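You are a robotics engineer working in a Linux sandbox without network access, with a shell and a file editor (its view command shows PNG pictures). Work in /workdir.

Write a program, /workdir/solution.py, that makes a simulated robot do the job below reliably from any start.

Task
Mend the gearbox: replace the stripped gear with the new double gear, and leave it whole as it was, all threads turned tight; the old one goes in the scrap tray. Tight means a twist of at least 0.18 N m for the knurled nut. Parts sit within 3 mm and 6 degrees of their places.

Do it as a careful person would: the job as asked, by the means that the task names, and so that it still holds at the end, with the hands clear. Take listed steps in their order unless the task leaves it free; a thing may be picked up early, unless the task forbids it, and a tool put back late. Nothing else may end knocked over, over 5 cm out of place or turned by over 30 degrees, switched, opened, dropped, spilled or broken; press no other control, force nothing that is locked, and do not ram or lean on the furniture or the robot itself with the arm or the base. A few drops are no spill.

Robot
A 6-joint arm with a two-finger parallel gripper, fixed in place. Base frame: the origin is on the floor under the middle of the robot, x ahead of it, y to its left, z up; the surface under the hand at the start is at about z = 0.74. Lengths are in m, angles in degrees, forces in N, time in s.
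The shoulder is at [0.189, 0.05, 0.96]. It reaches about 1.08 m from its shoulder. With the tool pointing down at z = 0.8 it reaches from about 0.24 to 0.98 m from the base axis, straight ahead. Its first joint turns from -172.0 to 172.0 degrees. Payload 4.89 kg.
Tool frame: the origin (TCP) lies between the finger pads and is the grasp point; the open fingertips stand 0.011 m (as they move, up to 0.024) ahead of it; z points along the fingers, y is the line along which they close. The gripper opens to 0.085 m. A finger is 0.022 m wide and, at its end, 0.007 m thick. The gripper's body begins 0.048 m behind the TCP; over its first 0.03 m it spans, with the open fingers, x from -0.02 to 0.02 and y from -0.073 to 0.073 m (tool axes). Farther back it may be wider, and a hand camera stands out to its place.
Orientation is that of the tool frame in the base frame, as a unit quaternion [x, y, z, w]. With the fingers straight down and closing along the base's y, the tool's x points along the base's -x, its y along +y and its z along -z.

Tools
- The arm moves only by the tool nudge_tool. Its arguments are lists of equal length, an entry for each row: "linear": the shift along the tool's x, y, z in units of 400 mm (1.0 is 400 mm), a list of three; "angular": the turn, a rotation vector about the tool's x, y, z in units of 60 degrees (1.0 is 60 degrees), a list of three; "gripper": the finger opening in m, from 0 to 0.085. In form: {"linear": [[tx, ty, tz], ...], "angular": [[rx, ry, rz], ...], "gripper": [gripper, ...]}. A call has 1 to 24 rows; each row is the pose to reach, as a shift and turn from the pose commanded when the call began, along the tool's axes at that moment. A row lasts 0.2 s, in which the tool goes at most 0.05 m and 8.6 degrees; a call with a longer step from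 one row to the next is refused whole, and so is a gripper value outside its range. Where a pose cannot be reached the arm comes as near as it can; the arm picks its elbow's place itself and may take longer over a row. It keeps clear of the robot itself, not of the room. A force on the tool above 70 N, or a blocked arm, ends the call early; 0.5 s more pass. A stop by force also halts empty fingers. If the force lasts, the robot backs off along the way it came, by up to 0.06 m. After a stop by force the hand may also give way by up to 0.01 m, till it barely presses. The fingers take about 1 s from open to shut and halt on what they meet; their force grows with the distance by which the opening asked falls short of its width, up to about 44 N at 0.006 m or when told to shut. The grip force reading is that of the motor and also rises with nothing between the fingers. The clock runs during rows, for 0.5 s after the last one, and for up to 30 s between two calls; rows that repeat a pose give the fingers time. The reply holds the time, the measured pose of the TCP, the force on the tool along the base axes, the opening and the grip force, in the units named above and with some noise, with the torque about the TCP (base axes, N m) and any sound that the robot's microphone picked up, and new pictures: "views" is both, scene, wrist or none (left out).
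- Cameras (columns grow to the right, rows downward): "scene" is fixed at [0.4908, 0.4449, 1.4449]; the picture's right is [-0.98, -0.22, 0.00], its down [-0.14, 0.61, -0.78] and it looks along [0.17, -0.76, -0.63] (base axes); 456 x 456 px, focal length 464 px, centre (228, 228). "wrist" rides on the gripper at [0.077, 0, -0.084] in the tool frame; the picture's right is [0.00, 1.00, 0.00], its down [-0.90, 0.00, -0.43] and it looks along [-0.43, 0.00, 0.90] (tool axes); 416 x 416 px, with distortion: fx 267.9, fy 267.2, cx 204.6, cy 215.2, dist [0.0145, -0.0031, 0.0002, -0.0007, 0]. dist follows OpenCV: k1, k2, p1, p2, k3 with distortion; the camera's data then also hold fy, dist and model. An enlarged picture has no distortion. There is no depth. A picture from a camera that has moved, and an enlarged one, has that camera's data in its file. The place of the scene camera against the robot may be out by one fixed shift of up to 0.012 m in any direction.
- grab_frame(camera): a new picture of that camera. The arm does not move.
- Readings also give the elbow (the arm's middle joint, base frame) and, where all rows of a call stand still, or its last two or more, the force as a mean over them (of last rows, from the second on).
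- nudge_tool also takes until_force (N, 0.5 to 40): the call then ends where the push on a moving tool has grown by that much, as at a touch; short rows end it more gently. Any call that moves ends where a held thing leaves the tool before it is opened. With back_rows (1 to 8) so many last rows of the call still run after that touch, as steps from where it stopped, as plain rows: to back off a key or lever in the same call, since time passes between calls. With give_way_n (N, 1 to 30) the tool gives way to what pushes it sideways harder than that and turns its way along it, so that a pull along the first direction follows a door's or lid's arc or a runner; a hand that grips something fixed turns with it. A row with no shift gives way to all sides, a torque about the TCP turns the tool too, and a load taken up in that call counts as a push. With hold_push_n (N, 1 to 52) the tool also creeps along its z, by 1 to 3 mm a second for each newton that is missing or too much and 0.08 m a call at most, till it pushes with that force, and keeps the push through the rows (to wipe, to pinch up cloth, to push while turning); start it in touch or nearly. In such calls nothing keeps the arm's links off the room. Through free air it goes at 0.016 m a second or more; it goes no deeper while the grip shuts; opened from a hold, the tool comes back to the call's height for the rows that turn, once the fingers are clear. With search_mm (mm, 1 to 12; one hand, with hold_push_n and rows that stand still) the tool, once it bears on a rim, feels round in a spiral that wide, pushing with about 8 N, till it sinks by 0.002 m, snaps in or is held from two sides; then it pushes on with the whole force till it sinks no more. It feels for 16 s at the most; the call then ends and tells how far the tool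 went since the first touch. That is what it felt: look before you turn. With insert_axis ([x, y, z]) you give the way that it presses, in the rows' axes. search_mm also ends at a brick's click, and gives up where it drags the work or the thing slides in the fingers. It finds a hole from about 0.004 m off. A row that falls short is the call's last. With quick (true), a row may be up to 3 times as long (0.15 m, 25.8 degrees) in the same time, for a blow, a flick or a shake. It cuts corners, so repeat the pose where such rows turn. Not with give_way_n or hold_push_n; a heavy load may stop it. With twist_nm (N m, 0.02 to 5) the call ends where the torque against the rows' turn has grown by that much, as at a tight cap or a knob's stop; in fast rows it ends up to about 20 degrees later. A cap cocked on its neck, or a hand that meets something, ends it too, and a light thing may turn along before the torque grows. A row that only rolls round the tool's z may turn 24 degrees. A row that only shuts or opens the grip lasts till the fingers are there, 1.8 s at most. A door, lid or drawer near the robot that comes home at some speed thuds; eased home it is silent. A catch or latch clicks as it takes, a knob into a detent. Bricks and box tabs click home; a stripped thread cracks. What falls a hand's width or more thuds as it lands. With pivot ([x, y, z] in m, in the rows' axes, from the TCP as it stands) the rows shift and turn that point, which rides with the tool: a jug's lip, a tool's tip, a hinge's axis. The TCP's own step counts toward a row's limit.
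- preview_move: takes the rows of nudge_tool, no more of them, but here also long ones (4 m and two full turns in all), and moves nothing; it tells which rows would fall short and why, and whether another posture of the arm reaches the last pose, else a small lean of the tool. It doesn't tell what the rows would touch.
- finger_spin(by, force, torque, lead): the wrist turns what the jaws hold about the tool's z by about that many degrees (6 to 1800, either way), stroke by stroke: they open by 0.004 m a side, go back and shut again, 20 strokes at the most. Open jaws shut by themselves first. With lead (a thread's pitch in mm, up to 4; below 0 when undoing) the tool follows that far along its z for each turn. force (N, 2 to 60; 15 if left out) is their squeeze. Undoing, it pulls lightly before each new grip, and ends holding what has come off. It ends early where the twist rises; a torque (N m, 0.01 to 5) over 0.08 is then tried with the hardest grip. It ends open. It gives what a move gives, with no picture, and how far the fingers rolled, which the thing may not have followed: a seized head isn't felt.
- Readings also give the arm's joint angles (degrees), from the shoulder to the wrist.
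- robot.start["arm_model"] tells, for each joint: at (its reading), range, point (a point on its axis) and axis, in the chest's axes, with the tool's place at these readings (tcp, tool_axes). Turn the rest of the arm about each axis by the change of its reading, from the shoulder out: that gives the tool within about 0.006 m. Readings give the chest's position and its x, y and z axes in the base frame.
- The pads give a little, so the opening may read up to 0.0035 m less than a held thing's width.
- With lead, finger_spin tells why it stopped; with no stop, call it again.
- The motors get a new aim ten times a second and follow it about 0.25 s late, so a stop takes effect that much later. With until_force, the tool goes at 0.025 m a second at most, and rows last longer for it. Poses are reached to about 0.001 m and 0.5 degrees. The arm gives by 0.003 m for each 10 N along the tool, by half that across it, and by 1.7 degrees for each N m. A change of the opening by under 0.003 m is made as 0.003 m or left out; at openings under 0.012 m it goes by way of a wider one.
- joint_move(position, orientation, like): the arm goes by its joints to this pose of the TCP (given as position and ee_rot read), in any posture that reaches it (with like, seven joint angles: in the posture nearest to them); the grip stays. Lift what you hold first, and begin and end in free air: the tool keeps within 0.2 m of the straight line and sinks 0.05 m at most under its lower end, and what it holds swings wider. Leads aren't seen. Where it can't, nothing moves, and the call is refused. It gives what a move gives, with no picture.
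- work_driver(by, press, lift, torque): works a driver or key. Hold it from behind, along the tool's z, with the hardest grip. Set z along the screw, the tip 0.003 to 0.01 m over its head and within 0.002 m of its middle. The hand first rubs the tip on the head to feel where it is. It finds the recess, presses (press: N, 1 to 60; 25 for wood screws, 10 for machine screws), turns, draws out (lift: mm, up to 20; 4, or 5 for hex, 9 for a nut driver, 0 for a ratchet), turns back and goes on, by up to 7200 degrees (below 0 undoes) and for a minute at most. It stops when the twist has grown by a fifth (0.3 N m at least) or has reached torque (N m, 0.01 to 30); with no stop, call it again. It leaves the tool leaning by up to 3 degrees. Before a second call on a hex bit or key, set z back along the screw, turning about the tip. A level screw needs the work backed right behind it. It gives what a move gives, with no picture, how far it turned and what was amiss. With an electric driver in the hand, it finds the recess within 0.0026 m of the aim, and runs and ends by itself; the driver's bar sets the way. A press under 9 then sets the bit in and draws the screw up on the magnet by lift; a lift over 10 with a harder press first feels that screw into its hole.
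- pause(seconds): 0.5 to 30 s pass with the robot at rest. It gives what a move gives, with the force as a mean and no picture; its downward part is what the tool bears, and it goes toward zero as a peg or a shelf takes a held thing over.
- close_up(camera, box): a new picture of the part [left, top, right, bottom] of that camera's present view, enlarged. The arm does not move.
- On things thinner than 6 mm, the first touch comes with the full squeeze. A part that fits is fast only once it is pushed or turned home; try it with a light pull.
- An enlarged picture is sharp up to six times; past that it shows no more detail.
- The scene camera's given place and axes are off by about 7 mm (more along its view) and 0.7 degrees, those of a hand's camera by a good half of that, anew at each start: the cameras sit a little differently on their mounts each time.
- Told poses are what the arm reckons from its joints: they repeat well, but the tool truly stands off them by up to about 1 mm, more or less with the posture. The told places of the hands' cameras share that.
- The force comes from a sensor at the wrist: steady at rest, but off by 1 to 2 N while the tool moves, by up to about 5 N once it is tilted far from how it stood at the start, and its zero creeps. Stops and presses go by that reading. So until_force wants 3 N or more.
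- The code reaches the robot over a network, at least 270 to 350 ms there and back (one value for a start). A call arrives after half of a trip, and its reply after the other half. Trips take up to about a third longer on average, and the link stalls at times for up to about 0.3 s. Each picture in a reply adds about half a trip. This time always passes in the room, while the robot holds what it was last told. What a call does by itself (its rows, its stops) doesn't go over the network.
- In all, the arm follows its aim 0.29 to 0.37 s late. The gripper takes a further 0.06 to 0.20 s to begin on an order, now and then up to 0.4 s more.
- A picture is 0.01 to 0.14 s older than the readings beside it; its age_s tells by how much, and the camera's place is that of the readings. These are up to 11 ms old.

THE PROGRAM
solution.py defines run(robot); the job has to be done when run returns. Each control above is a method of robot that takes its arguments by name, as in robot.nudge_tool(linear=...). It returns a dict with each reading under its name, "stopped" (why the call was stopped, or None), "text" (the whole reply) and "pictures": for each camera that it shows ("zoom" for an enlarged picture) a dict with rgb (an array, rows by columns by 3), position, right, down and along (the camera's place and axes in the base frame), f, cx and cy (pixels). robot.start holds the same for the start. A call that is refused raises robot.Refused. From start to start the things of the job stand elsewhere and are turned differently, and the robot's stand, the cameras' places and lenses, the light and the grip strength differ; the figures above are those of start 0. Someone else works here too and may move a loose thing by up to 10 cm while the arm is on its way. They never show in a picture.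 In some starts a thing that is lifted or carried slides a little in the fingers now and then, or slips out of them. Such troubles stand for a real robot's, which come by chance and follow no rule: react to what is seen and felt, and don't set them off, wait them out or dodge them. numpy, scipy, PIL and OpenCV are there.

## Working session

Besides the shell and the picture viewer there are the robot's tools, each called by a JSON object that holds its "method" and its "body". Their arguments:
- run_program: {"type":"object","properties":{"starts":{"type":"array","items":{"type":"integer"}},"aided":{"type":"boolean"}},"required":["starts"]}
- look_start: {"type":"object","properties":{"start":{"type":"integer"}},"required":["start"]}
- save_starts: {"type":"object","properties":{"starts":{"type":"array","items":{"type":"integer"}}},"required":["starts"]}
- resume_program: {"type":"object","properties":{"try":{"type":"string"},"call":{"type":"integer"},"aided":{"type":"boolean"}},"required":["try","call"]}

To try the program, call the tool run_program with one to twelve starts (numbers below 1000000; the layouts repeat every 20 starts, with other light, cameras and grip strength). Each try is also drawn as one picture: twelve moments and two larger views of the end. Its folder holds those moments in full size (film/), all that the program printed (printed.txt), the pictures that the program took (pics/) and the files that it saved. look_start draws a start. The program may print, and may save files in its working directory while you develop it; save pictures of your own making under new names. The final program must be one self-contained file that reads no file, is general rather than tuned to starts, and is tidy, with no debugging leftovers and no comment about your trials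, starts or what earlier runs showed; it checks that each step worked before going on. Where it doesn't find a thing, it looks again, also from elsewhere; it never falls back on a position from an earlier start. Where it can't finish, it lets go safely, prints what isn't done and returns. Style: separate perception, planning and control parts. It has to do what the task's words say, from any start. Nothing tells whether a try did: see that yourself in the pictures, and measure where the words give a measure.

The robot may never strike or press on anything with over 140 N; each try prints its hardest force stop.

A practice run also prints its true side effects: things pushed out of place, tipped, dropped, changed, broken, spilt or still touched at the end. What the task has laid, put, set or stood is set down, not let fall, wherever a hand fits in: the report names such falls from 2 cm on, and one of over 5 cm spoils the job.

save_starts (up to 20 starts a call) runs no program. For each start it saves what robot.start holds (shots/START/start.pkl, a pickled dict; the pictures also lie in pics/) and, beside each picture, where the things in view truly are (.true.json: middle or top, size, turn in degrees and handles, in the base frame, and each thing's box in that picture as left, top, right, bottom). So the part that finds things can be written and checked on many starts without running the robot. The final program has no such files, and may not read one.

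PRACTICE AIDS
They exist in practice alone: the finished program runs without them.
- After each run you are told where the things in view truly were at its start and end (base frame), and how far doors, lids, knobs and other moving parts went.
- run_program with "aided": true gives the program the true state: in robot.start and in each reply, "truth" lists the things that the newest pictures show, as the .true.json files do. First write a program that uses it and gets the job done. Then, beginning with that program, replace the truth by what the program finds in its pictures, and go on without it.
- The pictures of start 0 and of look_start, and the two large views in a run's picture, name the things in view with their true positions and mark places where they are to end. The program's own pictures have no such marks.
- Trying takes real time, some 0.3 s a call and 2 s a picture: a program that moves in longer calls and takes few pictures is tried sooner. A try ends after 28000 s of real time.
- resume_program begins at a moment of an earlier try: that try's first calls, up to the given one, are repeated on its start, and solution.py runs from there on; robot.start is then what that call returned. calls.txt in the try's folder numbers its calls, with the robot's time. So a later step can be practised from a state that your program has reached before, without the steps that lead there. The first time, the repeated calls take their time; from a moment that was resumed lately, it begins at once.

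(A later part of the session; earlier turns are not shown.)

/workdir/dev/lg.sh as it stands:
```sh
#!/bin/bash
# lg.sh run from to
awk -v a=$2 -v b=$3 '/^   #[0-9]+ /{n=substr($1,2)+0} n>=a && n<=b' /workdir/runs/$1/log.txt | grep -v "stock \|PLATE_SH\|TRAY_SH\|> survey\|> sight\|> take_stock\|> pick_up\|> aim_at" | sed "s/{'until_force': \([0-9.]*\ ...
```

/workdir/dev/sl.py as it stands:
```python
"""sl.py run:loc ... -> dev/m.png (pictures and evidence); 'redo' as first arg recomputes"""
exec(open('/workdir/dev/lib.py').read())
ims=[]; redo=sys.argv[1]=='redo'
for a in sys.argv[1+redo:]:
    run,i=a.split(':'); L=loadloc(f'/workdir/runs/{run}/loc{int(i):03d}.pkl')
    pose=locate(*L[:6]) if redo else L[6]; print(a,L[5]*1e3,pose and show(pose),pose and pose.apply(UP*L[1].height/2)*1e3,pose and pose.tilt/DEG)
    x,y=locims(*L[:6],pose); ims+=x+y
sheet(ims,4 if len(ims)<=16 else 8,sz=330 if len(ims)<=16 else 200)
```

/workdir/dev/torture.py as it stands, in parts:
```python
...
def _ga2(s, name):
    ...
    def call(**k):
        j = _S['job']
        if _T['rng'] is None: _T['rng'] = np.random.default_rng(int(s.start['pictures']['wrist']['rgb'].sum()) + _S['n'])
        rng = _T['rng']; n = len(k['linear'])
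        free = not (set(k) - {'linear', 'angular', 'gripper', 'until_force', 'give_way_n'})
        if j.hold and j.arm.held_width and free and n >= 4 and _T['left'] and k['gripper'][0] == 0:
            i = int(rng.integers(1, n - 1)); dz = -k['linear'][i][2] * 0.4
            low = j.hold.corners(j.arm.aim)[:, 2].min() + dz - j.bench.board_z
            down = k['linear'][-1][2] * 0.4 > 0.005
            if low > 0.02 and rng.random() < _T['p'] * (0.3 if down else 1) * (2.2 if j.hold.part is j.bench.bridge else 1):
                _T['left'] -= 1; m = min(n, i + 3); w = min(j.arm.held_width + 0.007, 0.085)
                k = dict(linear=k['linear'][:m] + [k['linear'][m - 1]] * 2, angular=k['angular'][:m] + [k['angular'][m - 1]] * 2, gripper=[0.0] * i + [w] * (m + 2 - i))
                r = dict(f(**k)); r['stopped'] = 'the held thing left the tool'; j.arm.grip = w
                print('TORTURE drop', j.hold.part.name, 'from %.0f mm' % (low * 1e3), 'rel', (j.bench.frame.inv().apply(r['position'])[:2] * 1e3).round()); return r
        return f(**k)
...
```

```bash
cd /workdir; awk '/#208 /,/#436 /' runs/021_start53/log.txt | grep -v "fit[0-9]* #.*\(PLATE\|TRAY\)\|> survey\|> sight_gear\|> take_stock\|stock strip" | grep -v "^   #[0-9]* t[0-9]* nudge  -> .* o85.1 $" | sed 's/  */ /g; s/ F\[[^]]*\]//; s/ Tz[-0-9.]*//; s/nudge //; s/until_force/u/' | cut -c1-170
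```

```text
 #208 t1034 -> [ 716.7 -561.9 867.3] yaw-179.8 s0 o42.0 
 #209 t1036 {'u': 8.0} -> [ 716.6 -561.4 837.1] yaw-179.8 s0 o42.0 
 fit39 #210 NUT_SHAPE BLACK q0.89 [ 714.65 -562.3 750.53] yaw 0.00 tilt 0.0 to 0 | d [-2.23 -0.3 0. ]
 #211 t1038 -> [ 714.6 -561.9 837.3] yaw-179.8 s0 o42.0 
 grasp [ 714.65 -562.3 777.03] yaw 180.00 tilt 180.0 to 90 slant 0 w 26 [ 0. -0. -26.5] yaw -180.00 tilt 0.0 to 0
 #212 t1043 {'u': 5.0} -> [ 714.7 -562.4 777.1] yaw-179.8 s0 o42.0 
 #213 t1045 -> [ 714.7 -562.4 777.1] yaw-179.8 s0 o0.0 
 #214 t1048 -> [ 714.7 -562.4 777.1] yaw-179.8 s0 o42.3 
 #215 t1049 -> [ 714.7 -562.1 837.3] yaw-179.8 s0 o42.3 
Setback: the knurled nut did not come into the grip.
 #216 t1050 -> [ 714.8 -562.3 866.9] yaw-179.8 s0 o42.3 
 > find knurled nut
 > inspect knurled nut 
 loc1 #231 NUT_SHAPE near [ 661. -591. 759.53] -> [ 659.48 -591.39 766.6 ] yaw -168.00 tilt 173.7 to 12 mid [ 660.22 -591.23 759.64] (1.3 s)
 = True
 stock knurled nut [ 659.48 -591.39 766.6 ] yaw -168.00 tilt 173.7 to 12 tumbled
 > put_on knurled nut
 > pick_up knurled nut
 > aim_at knurled nut
 #233 t1088 -> [ 621. -622.2 866.5] yaw-135.1 s46 o42.3 
 #234 t1091 {'u': 8.0} -> [ 621.4 -622.1 819.3] yaw-135.2 s45 o42.3 
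 grasp [ 654.35 -595.2 777.37] yaw -134.99 tilt 134.5 to 39 slant 46 w 26 [ 3.21 0. -12.11] yaw -37.00 tilt 140.0 to -0
 #235 t1096 {'u': 5.0} -> [ 654.6 -595.1 777.4] yaw-135.2 s45 o42.3 
 #236 t1098 -> [ 654.6 -595.1 777.6] yaw-135.2 s45 o25.9 
 > lift
 #237 t1102 {'u': 7.0, 'give_way_n': 3} -> [ 654.5 -595.1 802.4] yaw-135.0 s45 o25.9 
 > set_down 
 #238 t1105 -> [ 654.4 -595. 871.6] yaw-135.2 s45 o25.9 
 #239 t1107 -> [ 654.6 -594.9 871.4] yaw-135.0 s0 o25.9 
 #240 t1110 -> [ 600.1 -661.6 871. ] yaw-149.9 s0 o25.9 
 #241 t1112 -> [ 593.7 -653.1 871.2] yaw-150.0 s60 o25.9 
 #242 t1116 {'u': 8.0} -> [ 599.6 -660.9 813.1] yaw-149.9 s60 o25.9 
 #243 t1118 {'u': 4.0} -> [ 599.5 -661.1 784.1] yaw-149.9 s60 o25.9 
 #244 t1121 {'u': 4.0} -> [ 600.4 -661.1 771.6] yaw-149.9 s60 o25.9 stopped in row 12: FORCE
 #245 t1123 -> [ 600.4 -661.1 771.6] yaw-149.9 s60 o41.6 
 #246 t1125 -> [ 621.6 -646.8 786.4] yaw-150.0 s60 o41.6 out of reach, approached as far as the arm can: row 2 (row 2: joint 3 at its end (1 is at the shoulder); short by
 #247 t1126 -> [ 625.3 -642.6 790.4] yaw-150.1 s60 o41.6 out of reach, approached as far as the arm can: row 1 (row 1: joint 3 at its end (1 is at the shoulder); short by
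Setback: the arm did not get where it was sent (out of reach).
 #248 t1128 -> [ 619.2 -635.5 867. ] yaw-150.0 s60 o41.6 
 #249 t1130 -> [ 625.6 -642.3 866.9] yaw-149.9 s0 o41.6 
 #250 t1134 -> [ 633.3 -458.2 875.9] yaw90.4 s0 o41.6 
 > find knurled nut
 > inspect knurled nut 
 loc2 #265 NUT_SHAPE near [ 580. -673. 759.53] -> [ 570.83 -677.4 762.72] yaw 26.57 tilt 90.0 to 29 mid [ 576.94 -673.98 762.72] (1.1 s)
 = True
 stock knurled nut [ 570.83 -677.4 762.72] yaw 26.57 tilt 90.0 to 29 tumbled
 > put_on knurled nut
 > pick_up knurled nut
 > aim_at knurled nut
 #267 t1170 -> [ 625. -635.8 867.8] yaw-150.6 s50 o42.3 
 #268 t1173 {'u': 8.0} -> [ 630.9 -643.4 813. ] yaw-151.0 s50 o42.3 
 grasp [ 591.39 -665.89 774.93] yaw -150.75 tilt 130.0 to -151 slant 50 w 26 [ 5.79 -0. -25.89] yaw -180.00 tilt 40.0 to -180
 #269 t1178 {'u': 5.0} -> [ 591.3 -666.4 774.6] yaw-151.1 s50 o42.3 
 #270 t1180 -> [ 591.4 -666.4 774.7] yaw-151.1 s50 o25.5 
 > lift
 #271 t1183 {'u': 7.0, 'give_way_n': 3} -> [ 591.1 -666. 799.9] yaw-151.1 s50 o25.5 
 > set_down 
 #272 t1186 -> [ 591.5 -666.4 871.4] yaw-151.1 s50 o25.5 
 #273 t1189 -> [ 591.5 -665.9 870.9] yaw-151.0 s0 o25.5 
 #274 t1191 -> [ 599.9 -606.9 871.4] yaw-179.7 s0 o25.5 
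 #275 t1193 -> [ 599.7 -606.8 871.6] yaw-179.9 s40 o25.5 
 #276 t1196 {'u': 8.0} -> [ 600. -607. 816.4] yaw-179.9 s40 o25.5 
 #277 t1199 {'u': 4.0} -> [ 600.1 -607. 788.2] yaw180.0 s40 o25.5 
 #278 t1202 {'u': 4.0} -> [ 600. -607. 775.5] yaw180.0 s40 o25.5 stopped in row 12: FORCE
 #279 t1204 -> [ 600.1 -607. 775.5] yaw180.0 s40 o42.3 
 #280 t1205 -> [ 560.9 -606.7 821.1] yaw180.0 s40 o42.3 
 #281 t1207 -> [ 560.9 -606.9 867.2] yaw180.0 s40 o42.3 
 #282 t1209 -> [ 561.3 -607.2 867.4] yaw180.0 s0 o42.3 
 #283 t1213 -> [ 633.7 -456.6 876.1] yaw90.2 s0 o42.3 
 > find knurled nut
 > inspect knurled nut 
 loc3 #298 NUT_SHAPE near [ 612. -607. 759.53] -> [ 611.95 -607.88 766.8 ] yaw -36.00 tilt 174.5 to 144 mid [ 611.41 -607.49 759.83] (1.2 s)
 = True
 stock knurled nut [ 611.95 -607.88 766.8 ] yaw -36.00 tilt 174.5 to 144 tumbled
 > put_on knurled nut
 > pick_up knurled nut
 > aim_at knurled nut
 #300 t1250 -> [ 557.2 -604.7 867.4] yaw170.9 s47 o42.0 
 #301 t1252 {'u': 8.0} -> [ 557. -604.6 820.2] yaw170.9 s47 o42.0 
 grasp [ 601.16 -607.33 779.36] yaw 170.92 tilt 132.7 to -4 slant 47 w 26 [ 1.91 -0. -16.46] yaw 136.84 tilt 128.0 to -0
 #302 t1258 {'u': 5.0} -> [ 600.7 -607.3 779.8] yaw170.9 s47 o42.0 
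 #303 t1260 -> [ 600.6 -607.2 779.7] yaw170.9 s47 o25.9 
 > lift
 #304 t1263 {'u': 7.0, 'give_way_n': 3} -> [ 600.8 -607.1 804. ] yaw171.0 s47 o25.9 
 > set_down 
 #305 t1266 -> [ 600.8 -607. 876.7] yaw171.0 s47 o25.9 
 #306 t1269 -> [ 601.2 -607.2 876.6] yaw171.1 s0 o25.9 
 #307 t1274 -> [ 708.3 -606.8 876.4] yaw30.1 s0 o25.9 
 #308 t1276 -> [ 707.4 -607.8 876.1] yaw29.9 s60 o25.9 
 #309 t1280 {'u': 8.0} -> [ 707.5 -606.9 812.6] yaw30.0 s60 o25.9 
 #310 t1282 {'u': 4.0} -> [ 707.5 -607.1 784.8] yaw30.0 s60 o25.9 
 #311 t1286 {'u': 4.0} -> [ 707.8 -607.3 771.6] yaw30.0 s60 o25.9 stopped in row 13: FORCE
 #312 t1288 -> [ 707.8 -607.3 771.6] yaw30.0 s60 o41.6 
 #313 t1289 -> [ 663. -633.3 802. ] yaw30.2 s60 o41.6 
 #314 t1291 -> [ 662.9 -632.4 866.7] yaw30.0 s60 o41.6 
 #315 t1294 -> [ 663.2 -633.3 866.9] yaw30.0 s0 o41.6 
 #316 t1296 -> [ 634. -456.6 875.9] yaw90.2 s0 o41.6 
 > find knurled nut
 > inspect knurled nut 
 loc4 #330 NUT_SHAPE near [ 730.67 -593.56 760.53] -> [ 733.81 -593.25 769.17] yaw 12.00 tilt 145.2 to -168 mid [ 729.91 -594.08 763.42] (1.2 s)
 = True
 stock knurled nut [ 733.81 -593.25 769.17] yaw 12.00 tilt 145.2 to -168 tumbled
 > put_on knurled nut
 > pick_up knurled nut
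 > aim_at knurled nut
 #332 t1326 -> [ 682.6 -604.2 867.4] yaw-168.1 s41 o42.0 
 #333 t1329 {'u': 8.0} -> [ 682.6 -604.4 824.7] yaw-168.1 s41 o42.0 
 grasp [ 720.95 -595.98 780.02] yaw -168.00 tilt 138.8 to 12 slant 41 w 26 [ -2.73 -0. -16.82] yaw -180.00 tilt 104.0 to -0
 #334 t1334 {'u': 5.0} -> [ 721.1 -595.7 780. ] yaw-167.9 s41 o42.0 
 #335 t1336 -> [ 721.1 -595.7 779.9] yaw-168.1 s41 o27.3 
 > lift
 #336 t1340 {'u': 7.0, 'give_way_n': 3} -> [ 721.2 -596. 804.9] yaw-168.1 s41 o27.3 
 > set_down 
 #337 t1343 -> [ 720.9 -596.2 872.6] yaw-167.9 s41 o27.3 
 #338 t1345 -> [ 720.6 -595.4 873.1] yaw-168.1 s0 o27.3 
 #339 t1348 -> [ 599.9 -661.3 872.9] yaw-149.9 s0 o27.3 
 #340 t1351 -> [ 594.2 -653.2 873.1] yaw-149.8 s60 o27.3 
 #341 t1354 {'u': 8.0} -> [ 600.2 -661.1 812.8] yaw-149.7 s60 o27.3 
 #342 t1357 {'u': 4.0} -> [ 599.7 -661. 784.5] yaw-149.8 s60 o27.3 
 #343 t1360 {'u': 4.0} -> [ 599.8 -660.6 771.5] yaw-149.8 s60 o27.3 stopped in row 12: FORCE
 #344 t1362 -> [ 599.8 -660.6 771.6] yaw-149.8 s60 o42.0 
 #345 t1363 -> [ 621.3 -647. 786. ] yaw-149.7 s60 o42.0 out of reach, approached as far as the arm can: row 2 (row 2: joint 3 at its end (1 is at the shoulder); short by 
 #346 t1364 -> [ 624.6 -642.5 789.9] yaw-149.9 s60 o42.0 out of reach, approached as far as the arm can: row 1 (row 1: joint 3 at its end (1 is at the shoulder); short by
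Setback: the arm did not get where it was sent (out of reach).
 #347 t1366 -> [ 611.7 -627.4 867.6] yaw-150.2 s60 o42.0 
 #348 t1369 -> [ 625.2 -642.4 867.3] yaw-149.8 s0 o42.0 
 #349 t1373 -> [ 633.1 -456.8 875.6] yaw90.0 s0 o42.0 
 > find knurled nut
 > inspect knurled nut 
 loc5 #364 NUT_SHAPE near [ 579. -667. 759.53] -> [ 578.89 -669.26 766.72] yaw 63.00 tilt 173.2 to 63 mid [ 579.27 -668.52 759.76] (1.3 s)
 = True
 stock knurled nut [ 578.89 -669.26 766.72] yaw 63.00 tilt 173.2 to 63 tumbled
 > put_on knurled nut
 > pick_up knurled nut
 > aim_at knurled nut
 #367 t1414 -> [ 623.6 -643.9 866.9] yaw36.7 s46 o42.3 
 #368 t1417 {'u': 8.0} -> [ 623.6 -643.6 818.3] yaw36.8 s46 o42.3 
 grasp [ 586.26 -665.19 777.4 ] yaw 36.67 tilt 133.8 to -150 slant 46 w 26 [ 1.91 -0. -13.46] yaw 43.16 tilt 128.0 to -0
 #369 t1422 {'u': 5.0} -> [ 586.1 -664.6 777.7] yaw36.7 s46 o42.3 
 #370 t1424 -> [ 586.3 -664.5 777.9] yaw36.7 s46 o25.9 
 > lift
 #371 t1428 {'u': 7.0, 'give_way_n': 3} -> [ 586.3 -664.9 802.5] yaw36.7 s46 o25.9 
 > set_down 
 #372 t1431 -> [ 586.4 -665. 872.5] yaw36.7 s46 o25.5 
 #373 t1434 -> [ 586.4 -665.1 874. ] yaw36.8 s0 o25.5 
 #374 t1436 -> [ 708.3 -607. 873.3] yaw30.1 s0 o25.5 
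 #375 t1439 -> [ 708. -607.6 873.6] yaw29.5 s60 o25.5 
 #376 t1442 {'u': 8.0} -> [ 708.1 -607.2 812.5] yaw29.5 s60 o25.5 
 #377 t1445 {'u': 4.0} -> [ 708.2 -607.5 785. ] yaw29.5 s60 o25.5 
 #378 t1448 {'u': 4.0} -> [ 708.1 -607.2 771.6] yaw29.7 s60 o25.5 stopped in row 13: FORCE
 #379 t1450 -> [ 708.1 -607.3 771.7] yaw29.5 s60 o42.3 
 #380 t1452 -> [ 662.8 -633.1 801.6] yaw30.3 s60 o42.3 
 #381 t1454 -> [ 662.8 -633.1 866.6] yaw30.3 s60 o42.3 
 #382 t1456 -> [ 663.3 -632.5 867.4] yaw30.1 s0 o42.3 
 #383 t1459 -> [ 633.2 -457.3 875.8] yaw89.9 s0 o42.3 
 #384 t1461 -> [ 633.8 -457.3 875.6] yaw90.2 s0 o84.7 
 #386 t1465 -> [ 627.9 -447.6 1135.8] yaw-180.0 s0 o84.7 
 > find knurled nut
 #388 t1467 -> [ 628.9 -447.1 1135.6] yaw-180.0 s0 o84.7 
 > inspect knurled nut 
 #390 t1473 -> [ 774.7 -544.1 874.6] yaw48.3 s0 o84.7 
 #392 t1476 -> [ 700.4 -534.1 875.2] yaw116.0 s0 o84.7 
 #394 t1479 -> [ 666. -572.4 875.9] yaw160.7 s0 o84.7 
 #396 t1482 -> [ 684.3 -645.7 875.8] yaw-131.6 s0 o84.7 
 loc6 #397 NUT_SHAPE near [ 729.94 -595.14 760.53] -> [ 735.36 -591.3 762.72] yaw -147.72 tilt 90.0 to -151 mid [ 729.25 -594.72 762.72] (1.0 s)
 = True
 stock knurled nut [ 735.36 -591.3 762.72] yaw -147.72 tilt 90.0 to -151 tumbled
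 > put_on knurled nut
 > pick_up knurled nut
 > aim_at knurled nut
 #398 t1486 -> [ 693.8 -614. 867. ] yaw-150.7 s30 o41.6 
 #399 t1489 {'u': 8.0} -> [ 693.6 -614.7 829.7] yaw-150.7 s30 o41.6 
 grasp [ 719.87 -599.98 777.87] yaw -150.75 tilt 150.0 to 29 slant 30 w 26 [ -7.79 -0. -22. ] yaw -0.00 tilt 60.0 to -0
 #400 t1494 {'u': 5.0} -> [ 719.7 -600. 777.4] yaw-150.7 s30 o41.6 
 #401 t1496 -> [ 719.7 -600. 777.5] yaw-150.7 s30 o25.5 
 > lift
 #402 t1499 {'u': 7.0, 'give_way_n': 3} -> [ 719.7 -599.9 802.7] yaw-150.7 s30 o25.5 
 > set_down 
 #403 t1502 -> [ 719.7 -599.7 871. ] yaw-150.7 s30 o25.5 
 #404 t1504 -> [ 720.1 -600. 871.5] yaw-150.7 s0 o25.5 
 #405 t1507 -> [ 600. -660.9 872. ] yaw-150.3 s0 o25.5 
 #406 t1510 -> [ 593.5 -653.7 871.6] yaw-149.9 s60 o25.5 
 #407 t1513 {'u': 8.0} -> [ 600.1 -661.1 812.6] yaw-149.8 s60 o25.5 
 #408 t1516 {'u': 4.0} -> [ 600. -660.9 784.3] yaw-149.8 s60 o25.5 
 #409 t1519 {'u': 4.0} -> [ 599.9 -661. 771.6] yaw-149.9 s60 o25.5 stopped in row 12: FORCE
 #410 t1521 -> [ 599.9 -661. 771.7] yaw-149.8 s60 o42.3 
 #411 t1522 -> [ 621.6 -646.4 786.4] yaw-150.2 s60 o42.3 out of reach, approached as far as the arm can: row 2 (row 2: joint 3 at its end (1 is at the shoulder); short by
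 #412 t1523 -> [ 625.7 -643.1 790.3] yaw-149.6 s60 o42.3 out of reach, approached as far as the arm can: row 1 (row 1: joint 3 at its end (1 is at the shoulder); short by
Setback: the arm did not get where it was sent (out of reach).
 #413 t1525 -> [ 619.2 -634.3 867.1] yaw-149.7 s60 o42.3 
 #414 t1528 -> [ 626.1 -642.6 866.9] yaw-149.7 s0 o42.3 
 #415 t1532 -> [ 633.4 -457.7 875.2] yaw90.2 s0 o42.3 
 > find knurled nut
 > inspect knurled nut 
 loc7 #430 NUT_SHAPE near [ 586. -668. 759.53] -> [ 586.19 -668.94 749.78] yaw -63.00 tilt 0.0 to 0 mid [ 586.19 -668.94 756.78] (1.1 s)
 = True
 stock knurled nut [ 586.19 -668.94 750.53] yaw -63.00 tilt 0.0 to 0 tumbled
 > put_on knurled nut
 > pick_up knurled nut
 > aim_at knurled nut
 #431 t1564 -> [ 586.1 -669. 867.3] yaw-93.1 s0 o41.6 
 #432 t1566 {'u': 8.0} -> [ 585.9 -669.3 837.1] yaw-93.1 s0 o41.6 
 fit54 #433 NUT_SHAPE BLACK q0.93 [ 586.55 -669.5 750.53] yaw 0.00 tilt 0.0 to 0 | d [ 0.36 -1.56 0. ]
 #434 t1568 -> [ 585.9 -669.3 837. ] yaw-90.2 s0 o41.6 
 grasp [ 586.55 -669.5 777.03] yaw -90.00 tilt 180.0 to 180 slant 0 w 26 [ 0. -0. -26.5] yaw 90.00 tilt 0.0 to 0
 #435 t1573 {'u': 5.0} -> [ 586.2 -669.4 777.6] yaw-90.2 s0 o41.6 
 #436 t1575 -> [ 586.1 -669.3 777.8] yaw-90.2 s0 o25.9 
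```

```bash
cd /workdir; for s in 52 55; do dev/lg.sh 021_start$s 157 162 200; grep "stock bearing" runs/021_start$s/log.txt | tail -2; done
```

```text
 #157 t776 -> [ 748.3 -424.2 866.7] yaw120.3 s0 F[ 0.1 -0.6 -0.4] o44.6 
 #158 t778 u8.0 -> [ 748.2 -424.6 835.2] yaw120.3 s0 F[-0.2 -0.3 -0.2] o44.6 
 fit27 #159 BRIDGE_SHAPE METAL q0.86 [ 748.95 -424.45 750.43] yaw -59.76 tilt 0.0 to 0 | d [-1.14 1.62 0. ]
 #160 t781 -> [ 748.2 -424.6 835.4] yaw120.3 s0 F[ 0. -0.6 -0.2] o44.6 
 grasp [ 748.95 -424.45 775.06] yaw 120.24 tilt 180.0 to 30 slant 0 w 28 [ 0. -0. -24.63] yaw -180.00 tilt 0.0 to 0
 #161 t786 u5.0 -> [ 749.6 -425.1 779.7] yaw120.3 s0 F[ 0.1 -0.3 0.9] o44.6 stopped in row 21: FORCE
 #162 t788 -> [ 748.4 -424.1 834.7] yaw120.3 s0 F[0.4 0.4 0.2] o44.6 
Setback: the fingers met something at the bearing bridge.
    stock bearing bridge [ 722.   -430.    750.43] yaw 116.00 tilt 0.0 to 0 
    stock bearing bridge [ 630.11 -544.43  750.43] yaw -29.66 tilt 0.0 to 0 
 #157 t780 -> [ 714.4 -415.3 867.2] yaw90.2 s0 F[ 0.3 -0.6 0.7] o44.5 
 #158 t782 u8.0 -> [ 714.2 -415.4 835.3] yaw90.2 s0 F[-0.2 -0.2 0.8] o44.5 
 fit34 #159 BRIDGE_SHAPE METAL q0.95 [ 713.7 -414.73 750.33] yaw -89.94 tilt 0.0 to 0 | d [-0.53 2.5 0. ]
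 #160 t785 -> [ 713.8 -415.1 835. ] yaw90.2 s0 F[ 0. -0.5 0.7] o44.5 
 grasp [ 713.7 -414.73 774.96] yaw 90.06 tilt 180.0 to 0 slant 0 w 28 [ 0. -0. -24.63] yaw -180.00 tilt 0.0 to 0
 #161 t790 u5.0 -> [ 713.8 -414.3 779.5] yaw90.2 s0 F[-0.6 -0.8 1.6] o44.5 stopped in row 21: FORCE
 #162 t792 -> [ 713.7 -415.1 834.5] yaw90.2 s0 F[-0.2 0. -0.2] o44.5 
Setback: the fingers met something at the bearing bridge.
    stock bearing bridge [ 722.   -484.    750.33] yaw 88.00 tilt 0.0 to 0 
    stock bearing bridge [ 541.97 -560.51  750.33] yaw -60.19 tilt 0.0 to 0 
```

```bash
cd /workdir; python3 dev/sl.py 021_start53:1 021_start53:4
```

```text
021_start53:1 [ 661.   -591.    759.53] [ 659.48 -591.39  766.6 ] yaw -168.00 tilt [6.1 1.3] [ 660.22 -591.23  759.64] 173.74999999999994
021_start53:4 [ 730.67 -593.56  760.53] [ 733.81 -593.25  769.17] yaw 12.00 tilt [-31.94  -6.79] [ 729.91 -594.08  763.42] 145.25
```

View /workdir/dev/m.png

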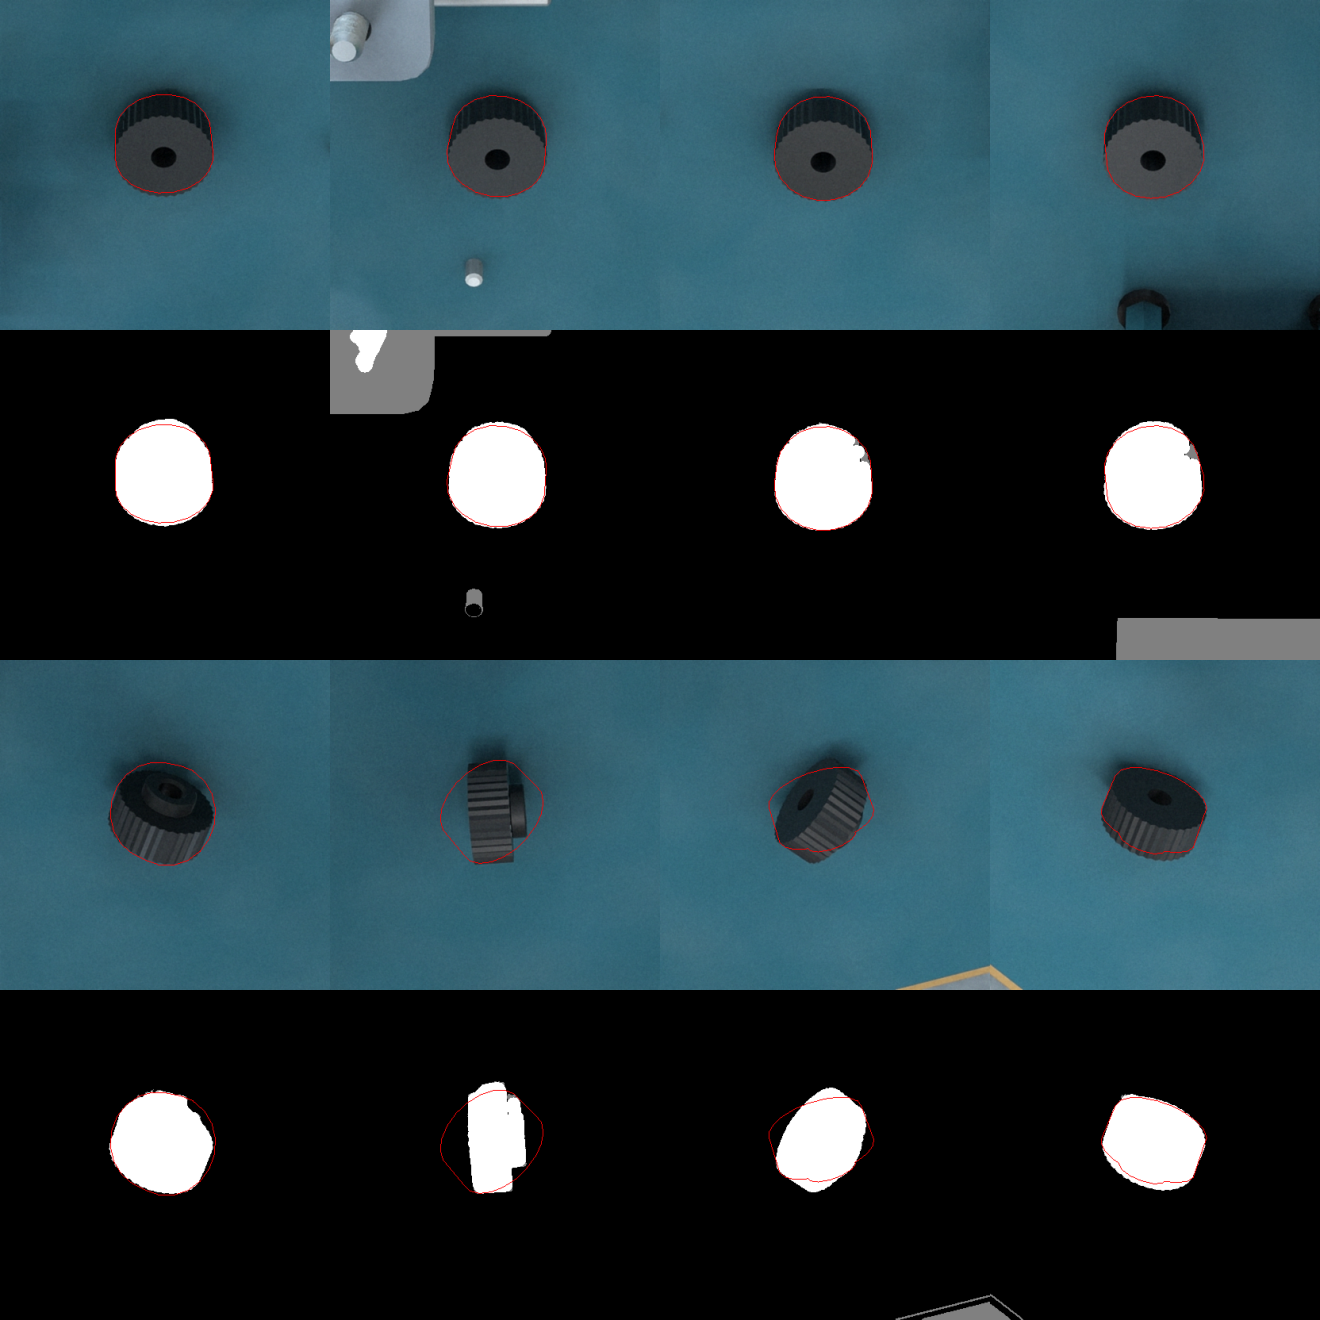

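```bash
cd /workdir && ls && wc -l src/*.py
```

```text
dev
old
pics
runs
shots
solution.py
src
start0
  286 src/a_model.py
  502 src/b_see.py
  484 src/c_plan.py
  138 src/d_control.py
  503 src/e_job.py
 1913 total
```

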